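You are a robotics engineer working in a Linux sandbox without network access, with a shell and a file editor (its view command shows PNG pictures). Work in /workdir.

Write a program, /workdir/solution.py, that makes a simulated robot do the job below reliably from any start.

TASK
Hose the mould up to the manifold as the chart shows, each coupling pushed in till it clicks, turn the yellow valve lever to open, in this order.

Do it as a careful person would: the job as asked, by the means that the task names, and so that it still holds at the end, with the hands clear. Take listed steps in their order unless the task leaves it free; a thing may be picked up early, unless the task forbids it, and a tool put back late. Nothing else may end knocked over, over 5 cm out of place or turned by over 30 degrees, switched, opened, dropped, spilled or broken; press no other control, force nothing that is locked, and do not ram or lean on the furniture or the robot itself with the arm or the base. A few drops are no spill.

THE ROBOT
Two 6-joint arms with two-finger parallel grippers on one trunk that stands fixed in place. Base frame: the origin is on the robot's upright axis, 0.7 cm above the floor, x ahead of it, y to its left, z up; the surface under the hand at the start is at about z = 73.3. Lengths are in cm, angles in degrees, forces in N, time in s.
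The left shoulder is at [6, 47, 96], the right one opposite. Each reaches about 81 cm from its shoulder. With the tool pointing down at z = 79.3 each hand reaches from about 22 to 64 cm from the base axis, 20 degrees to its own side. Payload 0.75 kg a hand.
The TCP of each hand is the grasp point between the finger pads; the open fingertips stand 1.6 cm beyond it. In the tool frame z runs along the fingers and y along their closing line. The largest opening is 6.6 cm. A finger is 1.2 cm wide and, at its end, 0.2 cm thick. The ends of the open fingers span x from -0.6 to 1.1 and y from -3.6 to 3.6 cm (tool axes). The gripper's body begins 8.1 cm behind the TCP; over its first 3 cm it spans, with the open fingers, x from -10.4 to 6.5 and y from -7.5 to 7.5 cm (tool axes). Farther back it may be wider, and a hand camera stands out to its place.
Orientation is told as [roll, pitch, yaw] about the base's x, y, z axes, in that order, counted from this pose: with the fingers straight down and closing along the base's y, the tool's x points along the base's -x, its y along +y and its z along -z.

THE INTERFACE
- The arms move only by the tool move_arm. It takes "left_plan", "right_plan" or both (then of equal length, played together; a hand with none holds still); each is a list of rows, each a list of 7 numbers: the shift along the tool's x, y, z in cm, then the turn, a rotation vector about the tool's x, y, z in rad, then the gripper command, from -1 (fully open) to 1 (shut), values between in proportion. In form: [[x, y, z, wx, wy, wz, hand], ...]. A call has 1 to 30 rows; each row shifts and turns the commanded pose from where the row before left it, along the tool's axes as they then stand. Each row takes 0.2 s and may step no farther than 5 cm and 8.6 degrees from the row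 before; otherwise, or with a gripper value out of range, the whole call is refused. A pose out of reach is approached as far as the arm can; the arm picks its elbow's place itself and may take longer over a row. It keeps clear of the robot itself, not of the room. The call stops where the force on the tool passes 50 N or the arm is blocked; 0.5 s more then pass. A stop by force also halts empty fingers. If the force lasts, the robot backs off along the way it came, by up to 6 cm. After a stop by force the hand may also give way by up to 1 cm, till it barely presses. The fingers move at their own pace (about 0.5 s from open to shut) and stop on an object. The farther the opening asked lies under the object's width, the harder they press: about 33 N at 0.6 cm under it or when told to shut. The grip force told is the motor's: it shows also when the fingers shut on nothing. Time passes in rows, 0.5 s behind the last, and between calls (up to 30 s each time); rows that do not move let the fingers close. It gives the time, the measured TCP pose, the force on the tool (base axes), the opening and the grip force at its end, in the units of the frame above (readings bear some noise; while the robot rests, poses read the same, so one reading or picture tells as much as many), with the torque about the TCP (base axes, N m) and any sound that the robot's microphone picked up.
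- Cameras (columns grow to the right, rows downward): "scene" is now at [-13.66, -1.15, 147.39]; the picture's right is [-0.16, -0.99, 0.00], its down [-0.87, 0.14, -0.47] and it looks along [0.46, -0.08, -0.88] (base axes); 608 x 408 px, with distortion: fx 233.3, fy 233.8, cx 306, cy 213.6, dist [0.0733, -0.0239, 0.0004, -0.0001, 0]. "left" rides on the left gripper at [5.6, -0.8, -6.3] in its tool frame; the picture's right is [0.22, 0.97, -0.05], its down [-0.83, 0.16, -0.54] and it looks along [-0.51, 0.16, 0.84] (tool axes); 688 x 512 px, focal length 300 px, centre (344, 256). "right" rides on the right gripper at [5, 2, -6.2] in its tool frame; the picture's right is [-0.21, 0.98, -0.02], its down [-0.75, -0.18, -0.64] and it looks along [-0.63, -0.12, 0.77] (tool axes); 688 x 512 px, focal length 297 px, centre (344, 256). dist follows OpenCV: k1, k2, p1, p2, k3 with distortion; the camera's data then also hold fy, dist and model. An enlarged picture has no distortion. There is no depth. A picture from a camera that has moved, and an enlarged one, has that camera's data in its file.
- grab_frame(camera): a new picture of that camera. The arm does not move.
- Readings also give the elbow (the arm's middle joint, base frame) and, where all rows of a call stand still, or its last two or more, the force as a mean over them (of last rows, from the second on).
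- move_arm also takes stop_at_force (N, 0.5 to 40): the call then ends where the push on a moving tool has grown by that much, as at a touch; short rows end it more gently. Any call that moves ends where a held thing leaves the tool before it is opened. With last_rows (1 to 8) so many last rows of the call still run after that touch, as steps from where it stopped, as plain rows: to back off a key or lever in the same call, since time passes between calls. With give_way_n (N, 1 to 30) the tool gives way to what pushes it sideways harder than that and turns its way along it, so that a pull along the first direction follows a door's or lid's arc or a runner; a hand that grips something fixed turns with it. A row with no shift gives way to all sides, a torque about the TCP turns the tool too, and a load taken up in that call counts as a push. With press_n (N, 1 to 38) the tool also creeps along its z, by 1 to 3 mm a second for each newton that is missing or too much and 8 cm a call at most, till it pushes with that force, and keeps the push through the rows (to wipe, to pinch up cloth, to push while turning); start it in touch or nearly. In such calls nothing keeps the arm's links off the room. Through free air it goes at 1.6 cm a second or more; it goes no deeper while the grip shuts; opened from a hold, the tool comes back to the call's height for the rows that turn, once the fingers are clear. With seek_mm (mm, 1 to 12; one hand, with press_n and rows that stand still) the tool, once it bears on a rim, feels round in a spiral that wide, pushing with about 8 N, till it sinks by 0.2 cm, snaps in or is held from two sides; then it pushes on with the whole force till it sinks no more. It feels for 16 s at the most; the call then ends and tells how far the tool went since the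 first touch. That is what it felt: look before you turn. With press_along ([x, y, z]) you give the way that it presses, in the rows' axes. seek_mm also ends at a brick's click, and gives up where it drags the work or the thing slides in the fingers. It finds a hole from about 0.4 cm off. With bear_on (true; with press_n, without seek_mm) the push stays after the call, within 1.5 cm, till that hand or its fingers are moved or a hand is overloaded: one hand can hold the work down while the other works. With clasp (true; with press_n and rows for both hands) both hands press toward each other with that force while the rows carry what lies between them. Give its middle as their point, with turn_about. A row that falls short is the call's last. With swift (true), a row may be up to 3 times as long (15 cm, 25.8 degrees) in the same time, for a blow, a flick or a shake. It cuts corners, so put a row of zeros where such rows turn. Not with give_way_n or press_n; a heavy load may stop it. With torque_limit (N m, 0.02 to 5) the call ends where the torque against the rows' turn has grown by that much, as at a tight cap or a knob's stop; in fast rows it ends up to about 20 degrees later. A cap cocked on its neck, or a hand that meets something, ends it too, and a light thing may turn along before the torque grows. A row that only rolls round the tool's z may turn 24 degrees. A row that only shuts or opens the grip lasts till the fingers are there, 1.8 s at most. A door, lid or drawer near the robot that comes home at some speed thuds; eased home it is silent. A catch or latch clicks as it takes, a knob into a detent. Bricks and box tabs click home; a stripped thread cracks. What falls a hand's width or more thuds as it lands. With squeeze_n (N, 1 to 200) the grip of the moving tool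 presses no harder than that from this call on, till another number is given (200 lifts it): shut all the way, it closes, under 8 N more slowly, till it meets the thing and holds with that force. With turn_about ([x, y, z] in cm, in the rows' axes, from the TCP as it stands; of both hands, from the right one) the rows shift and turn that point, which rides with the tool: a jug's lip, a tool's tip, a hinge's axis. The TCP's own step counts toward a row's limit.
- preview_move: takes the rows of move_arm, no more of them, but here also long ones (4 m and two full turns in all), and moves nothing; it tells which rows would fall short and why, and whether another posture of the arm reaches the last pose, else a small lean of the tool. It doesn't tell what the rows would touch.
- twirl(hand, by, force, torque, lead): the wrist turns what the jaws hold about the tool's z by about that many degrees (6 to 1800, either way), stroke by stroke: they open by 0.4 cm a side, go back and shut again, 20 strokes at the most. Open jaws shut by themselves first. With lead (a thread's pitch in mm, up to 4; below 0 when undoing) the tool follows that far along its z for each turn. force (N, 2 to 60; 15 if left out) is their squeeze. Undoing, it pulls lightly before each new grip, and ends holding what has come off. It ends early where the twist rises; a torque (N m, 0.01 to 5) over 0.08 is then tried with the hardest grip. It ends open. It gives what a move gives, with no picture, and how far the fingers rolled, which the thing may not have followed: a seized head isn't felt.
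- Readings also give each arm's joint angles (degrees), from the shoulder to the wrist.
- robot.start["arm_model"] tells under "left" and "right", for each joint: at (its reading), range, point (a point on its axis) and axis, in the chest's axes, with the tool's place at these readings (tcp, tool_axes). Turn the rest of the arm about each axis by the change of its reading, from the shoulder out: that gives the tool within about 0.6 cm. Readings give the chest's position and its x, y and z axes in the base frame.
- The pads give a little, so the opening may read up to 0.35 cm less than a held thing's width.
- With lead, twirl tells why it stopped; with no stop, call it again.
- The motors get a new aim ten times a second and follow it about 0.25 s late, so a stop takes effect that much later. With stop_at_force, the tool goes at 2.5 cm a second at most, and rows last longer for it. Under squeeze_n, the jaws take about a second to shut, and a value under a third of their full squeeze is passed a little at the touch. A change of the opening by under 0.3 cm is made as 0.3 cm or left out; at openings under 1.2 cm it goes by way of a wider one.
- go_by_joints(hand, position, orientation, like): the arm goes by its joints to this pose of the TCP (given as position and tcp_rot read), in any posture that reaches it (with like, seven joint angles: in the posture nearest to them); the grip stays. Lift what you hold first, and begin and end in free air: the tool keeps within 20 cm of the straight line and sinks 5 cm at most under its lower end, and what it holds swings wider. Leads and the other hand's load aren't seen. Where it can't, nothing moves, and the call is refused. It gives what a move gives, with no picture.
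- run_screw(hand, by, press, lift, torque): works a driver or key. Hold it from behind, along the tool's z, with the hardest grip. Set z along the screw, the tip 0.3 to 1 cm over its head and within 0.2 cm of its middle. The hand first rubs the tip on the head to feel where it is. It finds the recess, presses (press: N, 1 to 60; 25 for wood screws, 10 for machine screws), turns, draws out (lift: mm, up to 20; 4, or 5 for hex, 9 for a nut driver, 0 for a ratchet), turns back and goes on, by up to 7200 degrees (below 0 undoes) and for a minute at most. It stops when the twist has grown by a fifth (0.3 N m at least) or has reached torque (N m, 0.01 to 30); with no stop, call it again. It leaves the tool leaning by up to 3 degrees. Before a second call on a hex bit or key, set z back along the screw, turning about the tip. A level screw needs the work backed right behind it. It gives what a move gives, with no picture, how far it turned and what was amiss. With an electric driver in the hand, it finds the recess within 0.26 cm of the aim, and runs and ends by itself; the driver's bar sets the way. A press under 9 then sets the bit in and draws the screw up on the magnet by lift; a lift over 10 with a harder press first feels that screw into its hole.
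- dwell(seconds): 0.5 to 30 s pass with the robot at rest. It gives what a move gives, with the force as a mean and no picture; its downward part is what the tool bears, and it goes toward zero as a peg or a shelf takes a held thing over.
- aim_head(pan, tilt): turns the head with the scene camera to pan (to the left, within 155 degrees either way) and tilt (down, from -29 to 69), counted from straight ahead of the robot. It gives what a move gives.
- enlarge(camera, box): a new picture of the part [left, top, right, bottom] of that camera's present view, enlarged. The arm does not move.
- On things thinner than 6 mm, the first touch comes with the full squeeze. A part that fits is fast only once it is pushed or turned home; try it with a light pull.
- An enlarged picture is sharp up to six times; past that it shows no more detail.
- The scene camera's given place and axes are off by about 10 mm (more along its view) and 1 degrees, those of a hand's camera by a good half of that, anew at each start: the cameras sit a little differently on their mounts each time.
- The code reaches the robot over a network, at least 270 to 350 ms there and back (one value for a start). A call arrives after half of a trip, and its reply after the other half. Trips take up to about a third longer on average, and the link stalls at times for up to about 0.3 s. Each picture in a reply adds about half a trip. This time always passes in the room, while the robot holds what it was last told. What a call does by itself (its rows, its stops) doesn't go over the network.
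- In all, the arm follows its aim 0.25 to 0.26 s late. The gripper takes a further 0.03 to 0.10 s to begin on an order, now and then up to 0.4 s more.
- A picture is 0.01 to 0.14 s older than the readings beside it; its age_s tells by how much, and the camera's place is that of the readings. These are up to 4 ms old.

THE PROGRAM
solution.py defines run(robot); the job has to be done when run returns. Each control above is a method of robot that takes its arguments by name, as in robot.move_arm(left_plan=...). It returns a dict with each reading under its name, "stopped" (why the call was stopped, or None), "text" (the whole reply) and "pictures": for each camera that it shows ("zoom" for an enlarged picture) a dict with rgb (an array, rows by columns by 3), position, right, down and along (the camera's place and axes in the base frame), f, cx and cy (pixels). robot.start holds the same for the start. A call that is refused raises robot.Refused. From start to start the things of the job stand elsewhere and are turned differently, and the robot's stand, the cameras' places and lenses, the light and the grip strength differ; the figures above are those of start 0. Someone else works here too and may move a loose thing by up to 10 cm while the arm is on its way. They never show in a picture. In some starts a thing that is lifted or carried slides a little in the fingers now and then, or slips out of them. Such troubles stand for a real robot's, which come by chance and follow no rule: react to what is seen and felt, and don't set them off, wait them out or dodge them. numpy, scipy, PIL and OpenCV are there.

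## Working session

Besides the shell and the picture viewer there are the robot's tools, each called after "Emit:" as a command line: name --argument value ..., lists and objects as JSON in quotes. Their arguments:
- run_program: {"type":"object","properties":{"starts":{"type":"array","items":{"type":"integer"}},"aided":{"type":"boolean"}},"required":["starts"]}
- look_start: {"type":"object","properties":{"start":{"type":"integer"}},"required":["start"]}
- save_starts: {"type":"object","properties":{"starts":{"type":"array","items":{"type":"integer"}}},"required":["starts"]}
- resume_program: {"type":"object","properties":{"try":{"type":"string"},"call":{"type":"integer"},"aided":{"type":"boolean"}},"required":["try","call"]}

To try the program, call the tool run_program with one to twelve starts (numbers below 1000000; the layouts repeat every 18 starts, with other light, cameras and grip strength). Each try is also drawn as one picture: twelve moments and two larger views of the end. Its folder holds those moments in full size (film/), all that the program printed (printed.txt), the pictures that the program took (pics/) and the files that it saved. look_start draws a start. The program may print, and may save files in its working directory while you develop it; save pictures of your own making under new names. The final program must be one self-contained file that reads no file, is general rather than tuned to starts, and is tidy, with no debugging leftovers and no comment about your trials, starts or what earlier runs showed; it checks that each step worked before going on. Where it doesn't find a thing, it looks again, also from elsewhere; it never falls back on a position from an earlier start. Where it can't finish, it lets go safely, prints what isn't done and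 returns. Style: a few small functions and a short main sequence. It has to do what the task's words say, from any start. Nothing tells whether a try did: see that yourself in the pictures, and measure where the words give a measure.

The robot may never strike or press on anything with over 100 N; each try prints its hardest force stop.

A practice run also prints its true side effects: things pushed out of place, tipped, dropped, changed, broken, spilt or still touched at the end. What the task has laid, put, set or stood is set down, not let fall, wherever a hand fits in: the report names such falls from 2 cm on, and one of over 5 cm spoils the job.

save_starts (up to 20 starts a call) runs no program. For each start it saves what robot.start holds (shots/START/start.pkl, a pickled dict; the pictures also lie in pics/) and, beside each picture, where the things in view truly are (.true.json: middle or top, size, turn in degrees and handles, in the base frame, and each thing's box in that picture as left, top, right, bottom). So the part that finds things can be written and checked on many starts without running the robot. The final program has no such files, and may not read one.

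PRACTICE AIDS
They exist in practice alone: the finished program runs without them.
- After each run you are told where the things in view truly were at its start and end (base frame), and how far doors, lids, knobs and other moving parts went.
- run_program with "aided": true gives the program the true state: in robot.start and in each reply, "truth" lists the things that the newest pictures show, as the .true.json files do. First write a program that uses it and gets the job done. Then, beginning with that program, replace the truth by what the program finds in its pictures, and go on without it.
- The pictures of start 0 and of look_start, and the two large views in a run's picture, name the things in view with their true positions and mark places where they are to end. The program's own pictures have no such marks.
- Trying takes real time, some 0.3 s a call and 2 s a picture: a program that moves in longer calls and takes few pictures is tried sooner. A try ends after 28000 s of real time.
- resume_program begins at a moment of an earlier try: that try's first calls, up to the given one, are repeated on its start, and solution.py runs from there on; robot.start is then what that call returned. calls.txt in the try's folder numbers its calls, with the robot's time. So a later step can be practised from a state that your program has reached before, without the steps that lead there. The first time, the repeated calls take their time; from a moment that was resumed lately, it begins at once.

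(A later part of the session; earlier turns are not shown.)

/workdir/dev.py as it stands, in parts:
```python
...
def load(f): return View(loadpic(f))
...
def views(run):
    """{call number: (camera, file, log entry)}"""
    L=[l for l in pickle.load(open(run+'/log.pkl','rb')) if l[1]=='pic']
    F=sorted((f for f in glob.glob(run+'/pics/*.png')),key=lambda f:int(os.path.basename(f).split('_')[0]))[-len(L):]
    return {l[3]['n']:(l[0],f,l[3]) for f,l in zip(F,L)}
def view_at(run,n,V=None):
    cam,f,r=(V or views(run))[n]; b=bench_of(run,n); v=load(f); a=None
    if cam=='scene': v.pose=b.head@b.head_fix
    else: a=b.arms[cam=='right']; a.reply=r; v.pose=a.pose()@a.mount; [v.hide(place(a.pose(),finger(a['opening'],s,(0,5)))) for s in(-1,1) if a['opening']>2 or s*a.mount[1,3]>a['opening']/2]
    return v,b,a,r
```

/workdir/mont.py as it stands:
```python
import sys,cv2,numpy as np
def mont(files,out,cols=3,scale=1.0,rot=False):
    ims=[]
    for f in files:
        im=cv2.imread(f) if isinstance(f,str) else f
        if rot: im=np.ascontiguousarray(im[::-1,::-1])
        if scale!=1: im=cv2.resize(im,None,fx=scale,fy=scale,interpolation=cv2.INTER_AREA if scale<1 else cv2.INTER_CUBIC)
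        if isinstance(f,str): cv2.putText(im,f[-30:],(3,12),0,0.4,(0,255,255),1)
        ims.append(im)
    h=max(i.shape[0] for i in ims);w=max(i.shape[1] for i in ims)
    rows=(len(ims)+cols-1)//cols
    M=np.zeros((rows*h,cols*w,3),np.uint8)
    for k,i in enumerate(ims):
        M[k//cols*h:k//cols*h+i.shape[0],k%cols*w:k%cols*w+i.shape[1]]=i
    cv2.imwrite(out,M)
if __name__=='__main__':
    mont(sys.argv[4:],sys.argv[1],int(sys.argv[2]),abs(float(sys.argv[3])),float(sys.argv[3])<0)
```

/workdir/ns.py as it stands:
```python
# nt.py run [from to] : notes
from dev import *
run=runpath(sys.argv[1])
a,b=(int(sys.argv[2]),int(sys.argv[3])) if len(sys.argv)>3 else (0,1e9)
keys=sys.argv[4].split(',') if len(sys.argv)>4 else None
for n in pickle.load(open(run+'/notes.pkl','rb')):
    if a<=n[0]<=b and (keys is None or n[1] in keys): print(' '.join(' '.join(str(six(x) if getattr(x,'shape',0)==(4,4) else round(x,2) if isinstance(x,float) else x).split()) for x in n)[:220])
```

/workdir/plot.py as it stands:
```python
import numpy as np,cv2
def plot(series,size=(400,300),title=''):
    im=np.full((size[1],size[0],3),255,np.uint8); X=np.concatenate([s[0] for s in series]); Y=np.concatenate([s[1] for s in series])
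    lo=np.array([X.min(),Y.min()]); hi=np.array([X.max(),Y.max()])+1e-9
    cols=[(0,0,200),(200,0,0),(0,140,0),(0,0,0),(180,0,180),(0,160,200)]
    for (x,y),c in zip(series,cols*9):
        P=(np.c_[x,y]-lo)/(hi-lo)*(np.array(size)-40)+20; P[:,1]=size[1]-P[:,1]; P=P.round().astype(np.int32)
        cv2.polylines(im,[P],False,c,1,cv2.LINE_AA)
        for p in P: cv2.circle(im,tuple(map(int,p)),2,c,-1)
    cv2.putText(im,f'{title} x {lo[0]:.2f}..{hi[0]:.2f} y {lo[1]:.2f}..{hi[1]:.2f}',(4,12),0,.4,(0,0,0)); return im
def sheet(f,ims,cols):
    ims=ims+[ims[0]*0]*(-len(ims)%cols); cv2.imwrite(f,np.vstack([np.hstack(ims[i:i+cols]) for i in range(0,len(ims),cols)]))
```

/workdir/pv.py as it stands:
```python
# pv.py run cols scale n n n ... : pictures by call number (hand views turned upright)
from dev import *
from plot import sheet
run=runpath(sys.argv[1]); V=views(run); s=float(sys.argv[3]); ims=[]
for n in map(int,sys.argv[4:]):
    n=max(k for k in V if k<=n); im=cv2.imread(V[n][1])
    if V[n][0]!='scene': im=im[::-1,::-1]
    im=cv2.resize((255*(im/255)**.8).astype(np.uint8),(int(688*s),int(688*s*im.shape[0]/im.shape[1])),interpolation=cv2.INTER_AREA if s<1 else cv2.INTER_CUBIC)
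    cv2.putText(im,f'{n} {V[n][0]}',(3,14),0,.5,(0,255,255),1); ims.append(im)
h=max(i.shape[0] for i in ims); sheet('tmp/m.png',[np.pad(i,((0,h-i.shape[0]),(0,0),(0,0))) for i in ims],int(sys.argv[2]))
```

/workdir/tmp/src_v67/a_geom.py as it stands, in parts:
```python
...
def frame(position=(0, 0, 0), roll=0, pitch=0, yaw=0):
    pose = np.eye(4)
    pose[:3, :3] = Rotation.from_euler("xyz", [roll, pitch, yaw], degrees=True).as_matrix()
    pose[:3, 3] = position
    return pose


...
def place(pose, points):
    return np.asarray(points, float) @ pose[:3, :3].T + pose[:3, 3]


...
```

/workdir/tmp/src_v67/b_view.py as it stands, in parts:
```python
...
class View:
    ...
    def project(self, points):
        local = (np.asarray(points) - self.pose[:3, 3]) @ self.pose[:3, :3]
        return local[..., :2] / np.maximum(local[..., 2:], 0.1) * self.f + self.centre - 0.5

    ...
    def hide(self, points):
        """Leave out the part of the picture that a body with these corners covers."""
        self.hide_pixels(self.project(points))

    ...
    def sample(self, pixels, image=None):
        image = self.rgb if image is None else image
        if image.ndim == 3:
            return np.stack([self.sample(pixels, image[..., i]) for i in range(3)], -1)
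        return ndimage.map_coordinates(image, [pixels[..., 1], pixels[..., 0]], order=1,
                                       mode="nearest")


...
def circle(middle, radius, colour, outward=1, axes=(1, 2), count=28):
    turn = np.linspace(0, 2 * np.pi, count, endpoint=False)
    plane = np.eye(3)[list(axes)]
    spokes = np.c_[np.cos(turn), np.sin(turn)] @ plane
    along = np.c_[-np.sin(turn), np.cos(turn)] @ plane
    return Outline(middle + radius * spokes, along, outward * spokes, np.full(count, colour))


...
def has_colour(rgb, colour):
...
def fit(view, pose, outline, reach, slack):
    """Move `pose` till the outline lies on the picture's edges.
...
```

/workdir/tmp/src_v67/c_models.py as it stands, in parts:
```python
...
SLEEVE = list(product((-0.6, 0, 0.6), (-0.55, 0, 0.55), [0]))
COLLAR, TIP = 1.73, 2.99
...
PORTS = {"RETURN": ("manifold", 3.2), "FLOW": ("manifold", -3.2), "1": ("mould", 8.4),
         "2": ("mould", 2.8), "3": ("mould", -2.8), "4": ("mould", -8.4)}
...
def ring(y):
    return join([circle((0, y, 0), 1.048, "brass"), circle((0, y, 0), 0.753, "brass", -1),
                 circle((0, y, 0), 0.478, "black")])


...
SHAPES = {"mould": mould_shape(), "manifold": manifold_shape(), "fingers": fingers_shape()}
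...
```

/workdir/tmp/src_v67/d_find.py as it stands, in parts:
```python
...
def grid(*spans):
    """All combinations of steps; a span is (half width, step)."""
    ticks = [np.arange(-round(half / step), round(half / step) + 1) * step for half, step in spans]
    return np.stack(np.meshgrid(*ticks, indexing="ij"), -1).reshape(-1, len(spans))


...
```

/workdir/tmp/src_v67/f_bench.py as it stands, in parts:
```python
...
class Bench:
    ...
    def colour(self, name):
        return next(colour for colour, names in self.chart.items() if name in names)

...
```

```bash
cd /workdir && python ns.py 67.301 0 2000 in,LOST 2>&1 | grep -E " in 1 |LOST" | cut -c1-120 | head -40; rm -f tmp/m.png; python pv.py 67.301 1 1 351; ls tmp/m.png
```

```text
43 in 1 0.0 [ 1.32 0.26 -0.01 0. 0.09 1.33]
65 in 1 0.0 [ 1.23 -0.15 0. 0. -0.05 -0.73]
100 in 1 0.0 [ 1.31 0.27 -0.01 0. 0.09 1.37]
135 in 1 0.0 [ 1.34 0.24 -0.01 0. 0.08 1.34]
167 in 1 0.0 [ 1.29 0.27 -0.01 0. 0.09 1.35]
205 in 1 0.0 [ 1.74 -0.26 0.01 0. -0.08 -1.01]
219 in 1 0.0 [ 1.26 -0.04 0. 0. -0.01 -0.16]
252 in 1 0.6 [ 1.26 -0.01 -0. -0. 0.04 -0.28]
266 in 1 0.6 [ 1.26 -0.01 -0. -0. 0.04 -0.27]
283 in 1 0.6 [ 1.26 -0.01 -0. -0. 0.04 -0.31]
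297 in 1 0.6 [ 1.27 -0.01 -0. -0. 0.04 -0.25]
317 in 1 0.6 [ 1.28 -0.02 -0. -0. 0.04 -0.32]
351 in 1 0.0 [ 1.24 0.05 -0.01 0. 0.17 2.06]
351 LOST 1
382 in 1 0.0 [ 1.24 0.04 -0.01 0. 0.16 1.95]
389 in 1 0.0 [ 1.24 0.04 -0.01 0. 0.17 2.01]
396 in 1 0.0 [ 1.24 0.05 -0.01 0. 0.18 2.08]
403 in 1 0.0 [ 1.24 0.04 -0.01 0. 0.17 1.96]
434 in 1 0.0 [ 1.24 0.04 -0.01 0. 0.16 1.88]
441 in 1 0.0 [ 1.24 0.04 -0.01 0. 0.16 1.85]
448 in 1 0.0 [ 1.23 0.05 -0.01 0. 0.18 2.05]
455 in 1 0.0 [ 1.24 0.04 -0.01 0. 0.17 1.95]
486 in 1 0.0 [ 1.25 0.04 -0.01 0. 0.17 1.91]
493 in 1 0.0 [ 1.24 0.04 -0.01 0. 0.17 1.95]
500 in 1 0.0 [ 1.24 0.04 -0.01 0. 0.16 1.85]
507 in 1 0.0 [ 1.24 0.04 -0.01 0. 0.17 2.03]
538 in 1 0.0 [ 1.23 0.04 -0.01 0. 0.18 1.99]
545 in 1 0.0 [ 1.24 0.04 -0.01 0. 0.17 1.89]
tmp/m.png
```

```bash
cd /workdir && cat src/b_view.py src/c_models.py src/d_find.py
```

```text
# ---------------------------------------------------------------- pictures

CHANNELS = {"brass": (0.3, 0.7, -1), "red": (1, -1, 0), "blue": (-1, 0, 1),
            "white": (0.3, 0.5, 0.2), "black": (-0.3, -0.5, -0.2)}

# Points on a thing's edges, the directions along and out of them, and the colour inside.
Outline = namedtuple("Outline", "points along outward colours")


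class View:
    """A white-balanced picture with the pose of its camera."""

    def __init__(self, picture):
        rgb = np.asarray(picture["rgb"], np.float32)
        sample = rgb[::4, ::4].reshape(-1, 3)
        sample = sample[(sample.min(1) > 55) & (sample.max(1) < 245)]
        sample = sample[np.ptp(sample, axis=1) < 0.3 * sample.max(1)]
        if len(sample) > 100:
            rgb = rgb / np.median(sample / sample.mean(1, keepdims=True), axis=0)
        self.rgb = rgb
        self.size = np.array(rgb.shape[1::-1])
        self.hidden = np.zeros(rgb.shape[:2], np.uint8)
        self.f, self.centre = picture["f"], np.array([picture["cx"], picture["cy"]])
        self.pose = np.eye(4)
        self.pose[:3] = np.transpose([picture[k] for k in ("right", "down", "along", "position")])

    def project(self, points):
        local = (np.asarray(points) - self.pose[:3, 3]) @ self.pose[:3, :3]
        return local[..., :2] / np.maximum(local[..., 2:], 0.1) * self.f + self.centre - 0.5

    def rays(self, pixels):
        flat = (np.asarray(pixels) + 0.5 - self.centre) / self.f
        return unit(np.concatenate([flat, np.ones_like(flat[..., :1])], -1) @ self.pose[:3, :3].T)

    def on_level(self, pixels, z):
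        rays = self.rays(pixels)
        return self.pose[:3, 3] + rays * (z - self.pose[2, 3]) / np.minimum(rays[..., 2:], -1e-3)

    def scale(self, point):
        """Pixels to the cm at that point."""
        return self.f / max((point - self.pose[:3, 3]) @ self.pose[:3, 2], 1)

    def shows(self, pixels, margin=2):
        return np.all((pixels > margin) & (pixels < self.size - 1 - margin), axis=-1)

    def hide(self, points):
        """Leave out the part of the picture that a body with these corners covers."""
        self.hide_pixels(self.project(points))

    def hide_pixels(self, corners):
        cv2.fillConvexPoly(self.hidden, cv2.convexHull(np.int32(corners)), 1)

    def sample(self, pixels, image=None):
        image = self.rgb if image is None else image
        if image.ndim == 3:
            return np.stack([self.sample(pixels, image[..., i]) for i in range(3)], -1)
        return ndimage.map_coordinates(image, [pixels[..., 1], pixels[..., 0]], order=1,
                                       mode="nearest")


def join(outlines):
    return Outline(*(np.concatenate(field) for field in zip(*outlines)))


def circle(middle, radius, colour, outward=1, axes=(1, 2), count=28):
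    turn = np.linspace(0, 2 * np.pi, count, endpoint=False)
    plane = np.eye(3)[list(axes)]
    spokes = np.c_[np.cos(turn), np.sin(turn)] @ plane
    along = np.c_[-np.sin(turn), np.cos(turn)] @ plane
    return Outline(middle + radius * spokes, along, outward * spokes, np.full(count, colour))


def line(start, end, outward, colour, count=8):
    along = np.subtract(end, start)
    return Outline(start + np.linspace(0.1, 0.9, count)[:, None] * along,
                   np.tile(unit(along), (count, 1)), np.tile(outward, (count, 1)),
                   np.full(count, colour))


def rectangle(middle, size, colour, axes=(1, 2)):
    a, b = np.eye(3)[list(axes)] * np.reshape(size, (2, 1)) / 2
    return join(line(middle + side - half, middle + side + half, unit(side), colour)
                for side, half in ((a, b), (-a, b), (b, a), (-b, a)))


def has_colour(rgb, colour):
    red, green, blue = np.moveaxis(rgb, -1, 0)
    top = rgb.max(-1) + 12
    if colour == "brass":
        return (green - blue > 0.2 * top) & (red > green) & (green - blue > 0.8 * (red - green))
    if colour == "red":
        return (red - green > 0.3 * top) & (green - blue < 0.45 * (red - green))
    if colour == "blue":
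        return (blue - red > 0.3 * top) & (blue - green > 0.14 * top)
    return np.ptp(rgb, axis=-1) < 0.25 * top


def find_edges(view, pose, outline, reach):
    """Search across the outline; give the points found, their normals and pixels."""
    pixels = view.project(place(pose, outline.points))
    along, outward = (view.project(place(pose, outline.points + 0.02 * way)) - pixels
                      for way in (outline.along, outline.outward))
    normals = unit(along[:, ::-1] * [1, -1])
    normals *= np.sign(np.sum(normals * outward, axis=1, keepdims=True))
    across = np.arange(-np.ceil(reach) - 3, np.ceil(reach) + 3.1, 0.5)
    probes = pixels[:, None] + across[:, None] * normals[:, None]
    rgb = view.sample(probes)
    level = np.einsum("nsc,nc->ns", rgb, np.array([CHANNELS[c] for c in outline.colours]))
    fall = -ndimage.gaussian_filter1d(level, 2, axis=1, order=1, mode="nearest") * 2
    inside = np.roll(rgb, 4, axis=1)
    fits = (fall >= np.roll(fall, 1, 1)) & (fall > np.roll(fall, -1, 1)) & (abs(across) <= reach)
    fits &= (fall > 1.5 + 0.035 * inside.max(-1)) & (view.sample(probes, view.hidden) == 0)
    for colour in set(outline.colours):
        fits[outline.colours == colour] &= has_colour(inside[outline.colours == colour], colour)
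    best = np.argmax(fits * fall * (1 - 0.5 * (across / reach) ** 2), axis=1)
    rows = np.flatnonzero(fits.any(1) & view.shows(pixels, 4))
    before, peak, after = (fall[rows, best[rows] + k] for k in (-1, 0, 1))
    offset = across[best[rows]] + 0.25 * (before - after) / (before - 2 * peak + after)
    return rows, normals[rows], pixels[rows] + offset[:, None] * normals[rows]


def fit(view, pose, outline, reach, slack):
    """Move `pose` till the outline lies on the picture's edges.

    `outline` may be a function of the camera's place in the thing's frame; `reach` is how
    far the search begins, and `slack` how far (cm, degrees) each freedom may be off
    `pose`. Gives the pose and, for each outline point in sight, whether an edge lies on it.
    """
    prior, step = pose, np.zeros(6)
    stiffness = 4 / np.r_[slack[:3], np.radians(slack[3:])] ** 2
    first = max(2.0, reach * view.scale(pose[:3, 3]))
    for span in [*np.geomspace(first, 2, 6), 2]:
        edges = outline(place(inv(pose), view.pose[:3, 3])) if callable(outline) else outline
        rows, normals, pixels = find_edges(view, pose, edges, span)

        def misses(step):
            shown = view.project(place(prior @ twist(step), edges.points[rows]))
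            return np.sum((shown - pixels) * normals, axis=1)

        slope = np.transpose([misses(step + d) - misses(step) for d in 1e-4 * np.eye(6)]) * 1e4
        for _ in range(6):
            miss = misses(step)
            weighted = slope.T / ((0.3 * span) ** 2 + miss ** 2)
            step = step - np.linalg.solve(weighted @ slope + np.diag(stiffness),
                                          weighted @ miss + stiffness * step)
        pose = prior @ twist(step)
    hits = np.zeros(len(edges.points), bool)
    hits[rows] = abs(misses(step)) < 1.2
    return pose, hits[view.sample(view.project(place(pose, edges.points)), view.hidden) == 0]


# ---------------------------------------------------------------- shapes of the things

PORT_HEIGHT = 5.5
SLEEVE_RADIUS = 0.9
SLEEVE = list(product((-0.6, 0, 0.6), (-0.55, 0, 0.55), [0]))
COLLAR, TIP = 1.73, 2.99
EXIT = (-3.93, 0, 0)  # where the hose leaves a plugged coupling, in the port's frame
LONGEST_HOSE = 43
# Cylinders (from, to, radius, colour): tip, collar, sleeve, ferrule and hose.
COUPLING = [(COLLAR, TIP, 0.41, "brass"), (1.24, COLLAR, 0.805, "brass"),
            (-1.24, 1.24, SLEEVE_RADIUS, None), (-2.2, -1.24, 0.6, "white"),
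            (-4.2, -2.2, 0.45, "white")]
# Left to right, as on the chart: the block of each port and its y there.
PORTS = {"RETURN": ("manifold", 3.2), "FLOW": ("manifold", -3.2), "1": ("mould", 8.4),
         "2": ("mould", 2.8), "3": ("mould", -2.8), "4": ("mould", -8.4)}
# Each block as boxes between two corners: body, valve stem and shut lever; body and top plate.
SOLIDS = {"manifold": [((0, -6.2, -6), (5.5, 6.2, 2.3)), ((1.9, -4, 0), (3.5, 0, 4.2)),
                       ((2, -1.1, 0), (3.4, 4.5, 5.3))],
          "mould": [((0, -11.5, -6), (14, 11.5, 2.1)), ((2.8, -13, -6), (15, 13, 4.7))]}

# Spots are (point, look, weight) and serve the coarse search; the outline serves the fit.
Shape = namedtuple("Shape", "spots outline")


def ring(y):
    return join([circle((0, y, 0), 1.048, "brass"), circle((0, y, 0), 0.753, "brass", -1),
                 circle((0, y, 0), 0.478, "black")])


def mould_shape():
    spots, edges = [((8.5, 0, 5.1), "light", -0.5)], []
    for y in (PORTS[name][1] for name in "1234"):
        spots += [((1.44, y, 2.04), "light", 1), ((0, y, -2.8), "light", 1), ((0, y, 0), "ring", 1)]
        edges += [ring(y), rectangle((0, y, -2.8), (2.02, 1.83), "white"),
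                  rectangle((1.44, y, 2.04), (1.84, 2.02), "white", (0, 1))]
    spots += [((1.44, y, 2.04), "light", -1) for y in (-5.6, 0, 5.6)]
    for radius, weight in ((1.9, 0.4), (4.2, -0.4)):
        disc = circle((8.5, 0, 5.1), radius, "white", axes=(0, 1), count=6)
        spots += [(point, "light", weight) for point in disc.points]
    return Shape(spots, join(edges))


def manifold_shape():
    spots, edges = [((2.7, y, 4.6), "brass", 1.5) for y in (0.7, 2, 3.3)], []
    spots += [((2.7, -3.2, 3), "ring", 1), ((1, 3.8, 2.1), "light", 1)]
    for y, colour in ((3.2, "red"), (-3.2, "blue")):
        spots += [((0, y + side, -2.8), colour, 1) for side in (-1.7, 0, 1.7)]
        spots += [((0, y, 0), "ring", 1)]
        edges += [ring(y), rectangle((0, y, -2.81), (5.4, 1.61), colour)]
    return Shape(spots, join(edges))


def finger(width, side, ups):
    """Corners of a finger at that opening, so many cm up from its tip, in the hand's frame."""
    return [(x, side * (width / 2 + y), up - 1.4) for up in ups
            for x in (-0.95 - 0.21 * up, 0.07 + 0.35 * up)
            for y in (0.1 * up - 0.01, 0.22 + min(0.43 * up, 2.6))]


def fingers_shape():
    """The ends of the wide open fingers, in the hand's frame."""
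    edges = []
    for side in (-1, 1):
        front, back = (0.05, 3.29 * side, -1.37), (-0.93, 3.29 * side, -1.37)
        edges += [line(front, (1.1, 3.575 * side, 1.63), (1, 0, 0), "black", 15),
                  line(back, front, (0, 0, -1), "black", 9),
                  line((-0.93, 3.49 * side, -1.37), (-1.34, 4.35 * side, 0.63), (-1, 0, 0),
                       "black", 15)]
    edges = join(edges)
    spots = [(point - 0.25 * sign * out, "dark", sign) for sign in (-1, 1)
             for point, out in zip(edges.points[::3], edges.outward[::3])]
    return Shape(spots, edges)


SHAPES = {"mould": mould_shape(), "manifold": manifold_shape(), "fingers": fingers_shape()}


def entry(eye, points, part):
    """How far on the way from `eye` to each point a part is met (1 at the point)."""
    start, end, radius, _ = part
    way = points - eye
    a = np.sum(way[:, 1:] ** 2, axis=1) + 1e-9
    b = way[:, 1:] @ eye[1:]
    root = b * b - a * (eye[1:] @ eye[1:] - radius ** 2)
    ends = np.sort((np.array([start, end]) - eye[0]) / (way[:, :1] + 1e-9))
    first = np.maximum((-b - np.sqrt(abs(root))) / a, ends[:, 0])
    last = np.minimum((-b + np.sqrt(abs(root))) / a, ends[:, 1])
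    return np.where((root > 0) & (first < last), first, np.inf)


def coupling_outline(colour, eye):
    """The edges of a coupling that show from `eye`."""
    parts = [(*part[:3], part[3] or colour) for part in COUPLING]
    seen = []
    for part in parts[:-2]:
        start, end, radius, shade = part
        edges = []
        for side in (-1, 1):
            turn = np.arctan2(eye[2], eye[1]) + side * np.arccos(min(radius / norm(eye[1:]), 1))
            out = np.array([0, np.cos(turn), np.sin(turn)])
            edges.append(line(radius * out + (start, 0, 0), radius * out + (end, 0, 0), out, shade,
                              3 + int(4 * (end - start))))
            x = end if side > 0 else start
            rim = circle((x, 0, 0), radius, shade, count=24)
            near = rim.outward @ eye > radius
            rim.outward[near] = (side, 0, 0)
            edges.append([field[near != (side * (eye[0] - x) > 0)] for field in rim])
        edges = join(edges)
        clear = np.ones(len(edges.points), bool)
        for other in parts:
            if other is not part:
                met = entry(eye, edges.points + 0.03 * edges.outward, other)
                clear &= np.isinf(met) if other[3] == shade else met > 0.99
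        seen.append([field[clear] for field in edges])
    return join(seen)


# ---------------------------------------------------------------- finding things

BENCH_MIDDLE = np.array([52.0, 0, 79])
SEEN_FROM = 27  # nearer than that, the robot's own front may hide the bench from the head
SPACING = 0.43  # of the points along a traced hose


def blur(image, sigma):
    return cv2.GaussianBlur(image.astype(np.float32), (0, 0), sigma)


def look_map(view, look, sigma):
    """How much each part of the picture has that look, up to 1."""
    brightness = view.rgb.max(-1)
    if look == "light":
        level = np.log(view.rgb.min(-1) + 40)
        return np.clip((blur(level, sigma) - blur(level, 4 * sigma)) * 4, -0.3, 1)
    if look == "ring":
        return np.interp(look_map(view, "brass", sigma), [0, 0.15, 0.45, 0.7], [0, 1, 1, 0])
    if look == "dark":
        return blur(brightness < 0.62 * np.percentile(brightness, 75), sigma)
    match = has_colour(blur(view.rgb, 0.7), look)
    if look == "black":
        around = ndimage.grey_closing(blur(view.rgb[..., 1], sigma), int(25 * sigma) + 1)
        match = match * np.interp((blur(brightness, sigma) + 5) / (around + 5), [0.4, 0.85], [1, 0])
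    return blur(match, sigma)


def grid(*spans):
    """All combinations of steps; a span is (half width, step)."""
    ticks = [np.arange(-round(half / step), round(half / step) + 1) * step for half, step in spans]
    return np.stack(np.meshgrid(*ticks, indexing="ij"), -1).reshape(-1, len(spans))


def search(view, spots, maps, places, yaws):
    """The level pose, out of these places and yaws, where the spots look most as they should."""
    best = -np.inf, None
    for yaw in yaws:
        score = np.zeros(len(places))
        turn = frame(yaw=yaw)
        for point, look, weight in spots:
            pixels = np.rint(view.project(places + place(turn, point))).astype(int)
            shown = view.shows(pixels, 0)
            score[shown] += weight * maps[look][pixels[shown, 1], pixels[shown, 0]]
        if score.max() > best[0]:
            best = score.max(), frame(places[score.argmax()], yaw=yaw)
    return best


def coarse_pose(view, shape, places, yaws, grain=0.5):
    sigma = grain * view.scale(places.mean(0))
    maps = {look: look_map(view, look, sigma) * (view.hidden == 0)
            for look in {spot[1] for spot in shape.spots}}
    return search(view, shape.spots, maps, places, yaws)[1]


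def find_block(view, name, guess, span, tilt):
    """The pose of the mould or manifold near `guess`, or None."""
    shape = SHAPES[name]
    places = guess[:3, 3] + grid((span, 0.4), (span, 0.4), (span, 1)) @ view.pose[:3, :3].T
    pose = coarse_pose(view, shape, places, heading(guess) + np.arange(-9, 10, 3))
    outline = shape.outline
    if name == "mould" and unit(place(inv(pose), view.pose[:3, 3]))[0] > -0.25:
        outline = Outline(*(field[outline.points[:, 0] > 0.1] for field in outline))
    pose, hits = fit(view, pose, outline, 0.6, (3, 3, 3, tilt, tilt, 6))
    return pose if hits.mean() > 0.42 else None


def find_camera_mount(view):
    """The true pose of a hand's camera, given a view of its open fingers in the hand's frame."""
    shape = SHAPES["fingers"]
    places = grid((1.4, 0.1), (1.4, 0.1), (2.6, 0.2)) @ view.pose[:3, :3].T
    pose = coarse_pose(view, shape, places, [0], grain=0.08)
    pose, hits = fit(view, pose, shape.outline, 0.25, (2, 2, 2, 0.4, 0.4, 0.4))
    return inv(pose) @ view.pose if hits.mean() > 0.8 else None


def read_chart(view):
    """The ports of each hose, from the colour of the line under each dot. Hides the chart."""
    brass = has_colour(blur(view.rgb, 0.7), "brass")
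    _, _, stats, dots = cv2.connectedComponentsWithStats(brass.astype(np.uint8))
    width, height, area = stats[:, 2:].T
    dots = dots[(area > 12) & (area > 0.5 * width * height) & (width < 2 * height) & (width < 40)]
    dots = dots[np.argsort(dots[:, 0])]
    for first, last in combinations(dots, 2):
        along = last - first
        down = along[::-1] * [-1, 1]
        u, v = np.array([along, down]) @ (dots - first).T / (along @ along)
        row = dots[(abs(v) < 0.012) & (abs(u - 0.5) < 0.51)]
        if len(row) != len(PORTS):
            continue
        chart = {"blue": [], "black": [], "red": []}
        for port, dot in zip(PORTS, row):
            rgb = view.sample(dot + 0.06 * down + np.linspace(-0.04, 0.04, 41)[:, None] * along)
            ink = rgb[rgb.min(1).argmin()]
            chart[next((c for c in ("red", "blue") if has_colour(ink, c)), "black")].append(port)
        if all(len(ports) == 2 for ports in chart.values()):
            view.hide_pixels(first + ((0.5, 0.05) + grid((0.6, 0.6), (0.35, 0.35))) @ [along, down])
            return chart
    return None


def blobs(mask, least):
    _, _, stats, middles = cv2.connectedComponentsWithStats(mask.astype(np.uint8))
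    return middles[1:][stats[1:, 4] >= least]


def middle_line(points, start, bridge):
    """The longest line through these points near `start`, in order from there to its far end."""
    near = KDTree(points).query_ball_point(np.unique(np.round(points), axis=0), 1.2)
    points = np.array([points[rows].mean(0) for rows in near if len(rows) > 12] or [start])
    gaps = norm(points[:, None] - points, axis=2)
    vanishing = points[:, 0] < SEEN_FROM
    along = dijkstra(gaps ** 1.5 * (gaps < np.where(np.outer(vanishing, vanishing), 20, bridge)))
    far = norm(points - start, axis=1)
    along = along[np.argmax(np.isfinite(along) @ np.maximum(40 - far, 1) - far)]
    return points[np.argsort(along)[:np.isfinite(along).sum()]]


def fit_coupling(view, colour, guesses, reach, slack):
    """The best fit from these guesses: the share of its outline that shows, and its pose."""
    best = -1, None
    for guess in guesses:
        if best[0] < 0.75:
            pose, hits = fit(view, guess, partial(coupling_outline, colour), reach, slack)
            coloured = has_colour(view.sample(view.project(place(pose, SLEEVE))), colour)
            score = hits.sum() / max(len(hits), 55) * (coloured.mean() > 0.3)
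            if score > best[0] + 0.08:
                best = score, pose
    return best


def find_couplings(view, colour, height, leeway):
    """The couplings of that colour that lie about level near that height, the clearest first."""
    spots = [(point, colour, 1 / 9) for point in SLEEVE]
    spots += [((0, y, 0), colour, -0.15) for y in (-1.5, 1.5)]
    spots += [((x, 0, z), "brass", 0.35) for x, z in ((1.55, 0.75), (2.2, 0.3), (2.7, 0.1))]
    spots += [((-1.9, 0, 0.55), colour, -0.2), ((-3, 0, 0), colour, 0.2), ((0, 0, 0), "brass", -1)]
    eye = view.pose[:3, 3]
    scale = view.f / (1.25 * (eye[2] - height))
    maps = {look: look_map(view, look, 0.12 * scale) for look in (colour, "brass")}
    tips = view.on_level(blobs(maps["brass"] > 0.4, 0.1 * scale ** 2), height)
    found = []
    for tip in tips[norm(tips - eye, axis=1) < 2.4 * (eye[2] - height)]:
        places = tip + grid((3, 0.25), (3, 0.25), (0, 1))
        score, pose = search(view, spots, maps, places, range(0, 360, 12))
        if score > 1:
            guesses = [pose @ frame((0, -yaw / 25, 0), yaw=yaw) for yaw in (0, -12, 12, -24, 24)]
            score, pose = fit_coupling(view, colour, guesses, 0.4, (5, 5, leeway, 0.1, 15, 20))
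            filled = view.sample(view.project(place(pose, SLEEVE)), maps[colour]).mean()
            if score > 0.6 and filled > 0.4:
                found.append((score, pose))
    found = [pose for _, pose in sorted(found, key=itemgetter(0), reverse=True)]
    return [pose for i, pose in enumerate(found)
            if all(norm(pose[:3, 3] - other[:3, 3]) > 1.5 for other in found[:i])]
```

View /workdir/tmp/m.png

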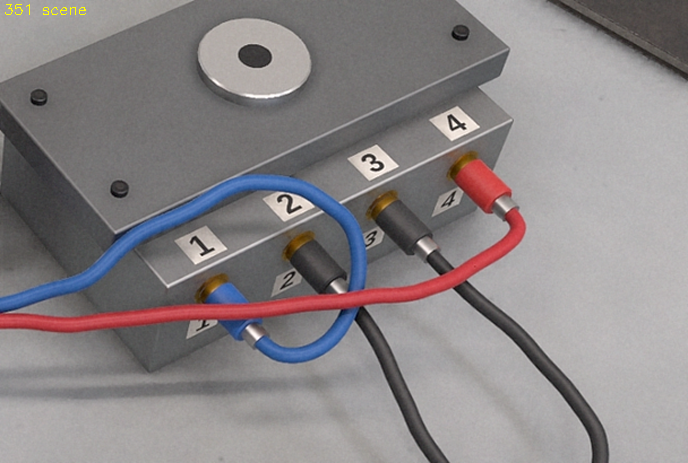

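```bash
cd /workdir && cat dev.py | head -80; cat ns.py; cat m1.py; cat src/f_bench.py | head -90; nproc
```

```text
import glob,json,pickle,sys,os
for f in sorted(glob.glob('/workdir/src/[a-y]_*.py')): exec(compile(open(f).read(),f,'exec'))
from mont import mont
np.set_printoptions(precision=2,suppress=True,linewidth=200)
def loadpic(f):
    d=json.load(open(f[:-4]+'.json')); d['rgb']=cv2.imread(f)[...,::-1]; return d
def load(f): return View(loadpic(f))
def six(T): return np.r_[T[:3,3],Rotation.from_matrix(T[:3,:3]).as_euler('xyz',degrees=True)]
def draw(v,items,s=1,crop=None):
    im=np.clip(v.rgb[...,::-1],0,255).astype(np.uint8); im=cv2.resize(im,None,fx=s,fy=s,interpolation=cv2.INTER_CUBIC); allp=[]
    for T,o,h in items:
        if callable(o): o=o(place(inv(T),v.pose[:3,3]))
        P=(v.project(place(T,o.points))+.5)*s-.5; allp.append(P)
        if h is None or len(h)!=len(P): h=np.ones(len(P),bool)
        for p,k in zip(P,h):
            if abs(p).max()<1e4: cv2.circle(im,tuple(int(x) for x in np.round(p*8)),8,(0,255,0) if k else (255,0,255),-1,cv2.LINE_AA,3)
    if crop:
        c=np.concatenate(allp).mean(0); im=cv2.getRectSubPix(im,crop,tuple(float(x) for x in np.clip(c.round(),0,np.array(im.shape[1::-1])-1)))
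    return im
def logpics(run):
    L=[l for l in pickle.load(open(run+'/log.pkl','rb')) if l[1]=='pic']
    F=[f for f in sorted(glob.glob(run+'/pics/*.png')) if '/000_' not in f]
    assert len(L)==len(F)
    return [(f,l[0],l[3]) for f,l in zip(F,L)]
def read(l,h): return frame(l[h+'_position'],*l[h+'_tcp_rot'])
def note(*a):
    if VERB: print(*[six(x) if getattr(x,'shape',0)==(4,4) else x for x in a])
VERB=False
def truths(c): return []
def runpath(n): return glob.glob(f'/workdir/runs/{int(str(n).split(".")[0]):03d}_'+('start'+str(n).split('.')[1] if '.' in str(n) else '*'))[0]
def bench_of(run,n=0):
    fs=sorted(glob.glob(run+'/state*.pkl'),key=lambda f:int(f.split('state')[-1][:-4])); f=([x for x in fs if int(x.split('state')[-1][:-4])<=n] or fs[:1])[-1]
    B,A,P,_=pickle.load(open(f,'rb'))
    class R: start=pickle.load(open('/workdir/shots/0/start.pkl','rb'))
    b=Bench(R); vars(b).update(B)
    for a,d in zip(b.arms,A): vars(a).update(d)
    return b
def views(run):
    """{call number: (camera, file, log entry)}"""
    L=[l for l in pickle.load(open(run+'/log.pkl','rb')) if l[1]=='pic']
    F=sorted((f for f in glob.glob(run+'/pics/*.png')),key=lambda f:int(os.path.basename(f).split('_')[0]))[-len(L):]
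    return {l[3]['n']:(l[0],f,l[3]) for f,l in zip(F,L)}
def view_at(run,n,V=None):
    cam,f,r=(V or views(run))[n]; b=bench_of(run,n); v=load(f); a=None
    if cam=='scene': v.pose=b.head@b.head_fix
    else: a=b.arms[cam=='right']; a.reply=r; v.pose=a.pose()@a.mount; [v.hide(place(a.pose(),finger(a['opening'],s,(0,5)))) for s in(-1,1) if a['opening']>2 or s*a.mount[1,3]>a['opening']/2]
    return v,b,a,r
# nt.py run [from to] : notes
from dev import *
run=runpath(sys.argv[1])
a,b=(int(sys.argv[2]),int(sys.argv[3])) if len(sys.argv)>3 else (0,1e9)
keys=sys.argv[4].split(',') if len(sys.argv)>4 else None
for n in pickle.load(open(run+'/notes.pkl','rb')):
    if a<=n[0]<=b and (keys is None or n[1] in keys): print(' '.join(' '.join(str(six(x) if getattr(x,'shape',0)==(4,4) else round(x,2) if isinstance(x,float) else x).split()) for x in n)[:220])


def run(robot):
    bench = restored(robot)
    try:
        if bench is None:
            bench = Bench(robot); survey(bench)
        hose_up(bench)
        snapshot(bench)
        open_valve(bench)
    except Failed as why: print(why)
    bench.look((48,-5,75),70)


# ---------------------------------------------------------------- the bench

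class Bench:
    """What is known of the work, in one frame that both arms and the head camera share."""

    def __init__(self, robot):
        self.robot = robot
        self.arms = [Arm(robot, "left"), Arm(robot, "right")]
        self.blocks, self.hoses, self.chart, self.plugged = {}, {}, None, set()
        self.clicks = {}  # the push at which the coupling that is now in each port has clicked
        self.tugged = []  # the places that hoses have been drawn to
        self.head, self.head_fix = None, np.eye(4)

    def aim_head(self, pan, tilt):
        self.robot.aim_head(pan=pan, tilt=tilt)
        self.head = take_view(self.robot, "scene").pose

    def look(self, point, width):
        camera = self.head @ self.head_fix
        view = take_view(self.robot, "scene", camera, np.asarray(point, float), width)
        view.pose = camera
        return view

    def port(self, name):
        block, y = PORTS[name]
        return self.blocks[block] @ frame((0, y, 0))

    def colour(self, name):
        return next(colour for colour, names in self.chart.items() if name in names)

    def anchors(self, colour):
        """Where that hose leaves the ports that it is plugged into."""
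        return [place(self.port(name), EXIT) for name in self.chart[colour] if name in self.plugged]

    def top(self):
        return self.blocks["manifold"][2, 3] - PORT_HEIGHT


def first_found(what, attempts):
    for found in attempts:
        if found is not None:
            return found
    raise Failed(f"{what} was not found")


def find_block_anywhere(bench, view, name):
    """Look closely at the likeliest places of a block in this view of the head camera."""
    places = BENCH_MIDDLE + grid((28, 0.7), (45, 0.7), (0, 1))
    for _ in range(3):
        guess = coarse_pose(view, SHAPES[name], places, range(-115, 116, 5), grain=0.6)
        pose = find_block(bench.look(guess[:3, 3], 40), name, guess, 1, 1)
        if pose is not None:
            view.hide(place(pose, [spot[0] for spot in SHAPES[name].spots]))
            return pose
        places = places[norm(places - guess[:3, 3], axis=1) > 4]
    return None


def overviews(bench):
    for pan, tilt, y, width in ((-4, 52, 5, 125), (15, 45, 25, 90), (-10, 48, -10, 90),
                                (0, 50, 0, 150)):
        bench.aim_head(pan, tilt)
        yield bench.look(BENCH_MIDDLE + (3, y, 0), width)


def finger_views(arm):
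    for yaw in (0, 25, -25, 50, -50):
        arm.move(frame((32, arm.home[1, 3] * 0.55, 100), yaw=yaw), rest=2)
        view = take_view(arm.robot, arm.side)
        view.pose = arm.given_mount
        yield view


def viewpoints(arm, block, count):
    """Widely different poses, well above the work, from which the hand sees a block's ports."""
    poses = []
    for yaw, tilt, roll, far in product((0, -20, 20, -40, 40), (32, 22, 0), (0, -20, 20), (27, 34)):
        down = np.radians(tilt + 42 if tilt else 40)
        lens = arm.mount[:3, 3] * (1, 0 if tilt else -2, 1)
        target = lens + far * np.array([np.cos(down), 0, -np.sin(down)])
        pose = frame(block[:3, 3], roll, -tilt, heading(block) + yaw) @ frame(-target)
        if arm.spare(pose) > 5 and pose[2, 3] > block[2, 3] + 10 and 28 < pose[0, 3] < 56:
            poses.append(pose)
    chosen = poses[:1]
    while 0 < len(chosen) < min(count, len(poses)):
        chosen.append(max(poses, key=lambda p: min(norm(p[:3, :3] - q[:3, :3]) for q in chosen)))
    return sorted(chosen, key=heading)

2
```

```bash
cd /workdir && cat > t70.py <<'E'
from dev import *
import time
out=[]
t0=time.time()
for run in sorted(glob.glob('runs/067_*'))[int(sys.argv[1])::2]+sorted(glob.glob('runs/066_*'))[int(sys.argv[1])::2]:
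    try: V=views(run)
    except Exception as e: print(run,e); continue
    N=pickle.load(open(run+'/notes.pkl','rb'))
    B=[n for n in N if n[1]=='block']
    if '301' in run: B=[n for n in B if n[0]<=352]
    for n in B:
        v,b,_,_=view_at(run,n[0],V); block=n[2]; pose=b.blocks[block]
        seen,hits=fit(v,pose,SHAPES[block].outline,0.6,(0.5,0.5,0.2,0.1,0.1,1))
        for name in (k for k in PORTS if PORTS[k][0]==block):
            port=seen@inv(pose)@b.port(name); c=b.colour(name)
            bore=fit(v,port,circle((0,0,0),0.478,'black'),0.1,(.01,)*6)[1].mean()
            rg=fit(v,port,ring(0),0.1,(.01,)*6)[1].mean()
            v.hide(place(port,(0.5,0,0)+grid((0.8,0.8),(0.7,0.7),(0.6,0.6))))
            best=(-1,)
            for o in (0,0.6):
                p,h=fit(v,port@frame((-COLLAR-o,0,0)),partial(coupling_outline,c),0.3,(1,0.2,0.03,0.1,1,3))
                s=h.sum()/max(len(h),55); col=has_colour(v.sample(v.project(place(p,SLEEVE))),c).mean()
                if s>best[0]+0.08: best=(s,col,(inv(port)@p)[0,3]+COLLAR)
            out.append((run[5:],n[0],name,c,name in b.plugged,*best,bore,rg))
    if time.time()-t0>500: break
pickle.dump(out,open(f'tmp/t70_{sys.argv[1]}.pkl','wb'))
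E
(timeout 560 python t70.py 0 & timeout 560 python t70.py 1; wait); cat > t71.py <<'E'
import pickle,numpy as np
o=pickle.load(open('tmp/t70_0.pkl','rb'))+pickle.load(open('tmp/t70_1.pkl','rb'))
print(len(o))
for c in('red','blue','black'):
  for p in (True,False):
    a=np.array([x[5:] for x in o if x[3]==c and x[4]==p])
    print(c,p,len(a),'score',np.percentile(a[:,0],[0,2,10,50,90,98,100]).round(2),'ring',np.nanpercentile(a[:,4],[0,2,10,50,90,98,100]).round(2))
for x in o:
    if (x[4] and (x[5]<0.42 or x[6]<0.5)) or (not x[4] and x[5]>0.27): print(x[:5],np.round(x[5:],2))
E
python t71.py | head -70
```

```text
1632
red True 188 score [0.42 0.42 0.54 0.6  0.64 0.64 0.64] ring [0.19 0.19 0.19 0.2  0.25 0.3  0.32]
red False 356 score [0.   0.   0.02 0.13 0.22 0.24 0.27] ring [0.67 0.67 0.98 1.   1.   1.   1.  ]
blue True 223 score [0.36 0.43 0.51 0.58 0.62 0.62 0.64] ring [0.17 0.2  0.2  0.23 0.26 0.3  0.31]
blue False 321 score [0.   0.   0.04 0.15 0.29 0.31 0.33] ring [0.98 1.   1.   1.   1.   1.   1.  ]
black True 426 score [0.42 0.47 0.51 0.58 0.63 0.65 0.65] ring [0.21 0.23 0.23 0.25 0.29 0.31 0.36]
black False 118 score [0.02 0.04 0.05 0.15 0.18 0.2  0.2 ] ring [0.92 0.96 1.   1.   1.   1.   1.  ]
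('067_start282', 48, 'FLOW', 'blue', False) [0.27 0.11 0.17 1.   1.  ]
('067_start282', 121, 'FLOW', 'blue', False) [0.27 0.11 0.18 1.   1.  ]
('067_start282', 155, 'FLOW', 'blue', False) [0.27 0.11 0.18 1.   1.  ]
('067_start282', 188, 'FLOW', 'blue', False) [0.27 0.11 0.18 1.   1.  ]
('067_start289', 48, 'FLOW', 'blue', False) [0.33 0.11 0.18 1.   1.  ]
('067_start289', 68, 'RETURN', 'red', False) [0.27 0.22 0.17 1.   1.  ]
('067_start289', 68, 'FLOW', 'blue', False) [0.31 0.11 0.17 1.   1.  ]
('067_start289', 102, 'FLOW', 'blue', False) [0.33 0.11 0.18 1.   1.  ]
('067_start289', 122, 'FLOW', 'blue', False) [0.33 0.11 0.19 1.   1.  ]
('067_start289', 156, 'FLOW', 'blue', False) [0.33 0.11 0.18 1.   1.  ]
('067_start289', 190, 'FLOW', 'blue', False) [0.29 0.11 0.17 1.   1.  ]
('067_start289', 211, 'FLOW', 'blue', False) [0.31 0.11 0.18 1.   1.  ]
('067_start292', 48, 'FLOW', 'blue', False) [0.31 0.11 0.23 1.   1.  ]
('067_start292', 88, 'FLOW', 'blue', False) [0.29 0.11 0.26 1.   1.  ]
('067_start292', 123, 'FLOW', 'blue', False) [0.31 0.11 0.24 1.   1.  ]
('067_start292', 157, 'FLOW', 'blue', False) [0.27 0.22 0.1  1.   1.  ]
('067_start300', 48, 'FLOW', 'blue', False) [0.27 0.11 0.21 1.   1.  ]
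('067_start300', 68, 'FLOW', 'blue', False) [0.27 0.11 0.2  1.   1.  ]
('067_start300', 101, 'FLOW', 'blue', False) [0.27 0.11 0.21 1.   1.  ]
('067_start300', 121, 'FLOW', 'blue', False) [0.27 0.11 0.2  1.   1.  ]
('067_start300', 189, 'FLOW', 'blue', False) [0.29 0.11 0.19 1.   1.  ]
('066_start271', 48, 'FLOW', 'blue', False) [0.29 0.11 0.18 1.   1.  ]
('066_start271', 68, 'FLOW', 'blue', False) [0.31 0.11 0.17 1.   1.  ]
('066_start271', 101, 'FLOW', 'blue', False) [0.31 0.11 0.18 1.   1.  ]
('066_start271', 121, 'FLOW', 'blue', False) [0.31 0.11 0.19 1.   1.  ]
('066_start271', 152, 'FLOW', 'blue', False) [0.29 0.11 0.19 1.   1.  ]
('066_start271', 195, 'FLOW', 'blue', False) [0.27 0.11 0.21 1.   1.  ]
('066_start271', 216, 'FLOW', 'blue', False) [0.27 0.11 0.19 1.   1.  ]
('066_start273', 191, 'RETURN', 'red', True) [0.42 1.   0.08 0.   0.25]
('066_start273', 211, 'RETURN', 'red', True) [0.42 1.   0.06 0.   0.25]
('066_start273', 231, 'RETURN', 'red', True) [0.42 1.   0.06 0.   0.26]
('066_start273', 312, 'RETURN', 'red', True) [0.42 1.   0.05 0.   0.27]
('066_start273', 346, 'RETURN', 'red', True) [0.42 1.   0.03 0.   0.25]
('066_start279', 40, 'FLOW', 'blue', False) [0.29 0.11 0.18 1.   1.  ]
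('066_start279', 62, 'FLOW', 'blue', False) [0.29 0.11 0.19 1.   1.  ]
('066_start279', 98, 'FLOW', 'blue', False) [0.29 0.11 0.18 1.   1.  ]
('066_start279', 133, 'FLOW', 'blue', False) [0.29 0.11 0.18 1.   1.  ]
('066_start279', 167, 'FLOW', 'blue', False) [0.29 0.11 0.18 1.   1.  ]
('066_start283', 40, 'FLOW', 'blue', False) [0.27 0.11 0.36 1.   1.  ]
('066_start283', 62, 'FLOW', 'blue', False) [0.27 0.11 0.37 1.   1.  ]
('066_start283', 134, 'FLOW', 'blue', False) [0.27 0.11 0.37 1.   1.  ]
('066_start283', 194, 'FLOW', 'blue', False) [0.27 0.11 0.37 1.   1.  ]
('066_start283', 357, '1', 'blue', True) [0.36 0.33 0.03 0.   0.19]
('067_start283', 40, 'FLOW', 'blue', False) [0.27 0.11 0.38 1.   1.  ]
('067_start283', 62, 'FLOW', 'blue', False) [0.27 0.11 0.38 1.   1.  ]
('067_start283', 99, 'FLOW', 'blue', False) [0.27 0.11 0.37 1.   1.  ]
('067_start283', 170, 'FLOW', 'blue', False) [0.27 0.11 0.32 1.   1.  ]
('067_start283', 363, '1', 'blue', True) [ 0.4   0.44 -0.    0.    0.17]
('067_start288', 48, 'FLOW', 'blue', False) [0.29 0.11 0.22 1.   1.  ]
('067_start288', 70, 'FLOW', 'blue', False) [0.29 0.11 0.23 1.   1.  ]
('067_start288', 103, 'FLOW', 'blue', False) [0.29 0.11 0.23 1.   1.  ]
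('067_start288', 136, 'FLOW', 'blue', False) [0.29 0.11 0.24 1.   1.  ]
('067_start288', 156, 'FLOW', 'blue', False) [0.29 0.11 0.23 1.   1.  ]
('067_start288', 189, 'FLOW', 'blue', False) [0.29 0.11 0.24 1.   1.  ]
('067_start288', 213, 'FLOW', 'blue', False) [0.29 0.11 0.24 1.   1.  ]
('067_start295', 182, 'FLOW', 'blue', False) [0.29 0.22 0.07 1.   1.  ]
('067_start295', 288, 'FLOW', 'blue', True) [ 0.42  1.   -0.04  0.    0.23]
('067_start301', 42, 'FLOW', 'blue', False) [0.27 0.11 0.39 1.   1.  ]
('067_start301', 351, '1', 'blue', True) [ 0.36  0.22 -0.02  0.    0.21]
('066_start272', 104, 'FLOW', 'blue', False) [0.27 0.11 0.24 1.   1.  ]
('066_start272', 138, 'FLOW', 'blue', False) [0.29 0.11 0.21 1.   1.  ]
('066_start274', 56, 'FLOW', 'blue', False) [0.27 0.11 0.21 1.   1.  ]
('066_start274', 96, 'FLOW', 'blue', False) [0.27 0.11 0.21 1.   1.  ]
```

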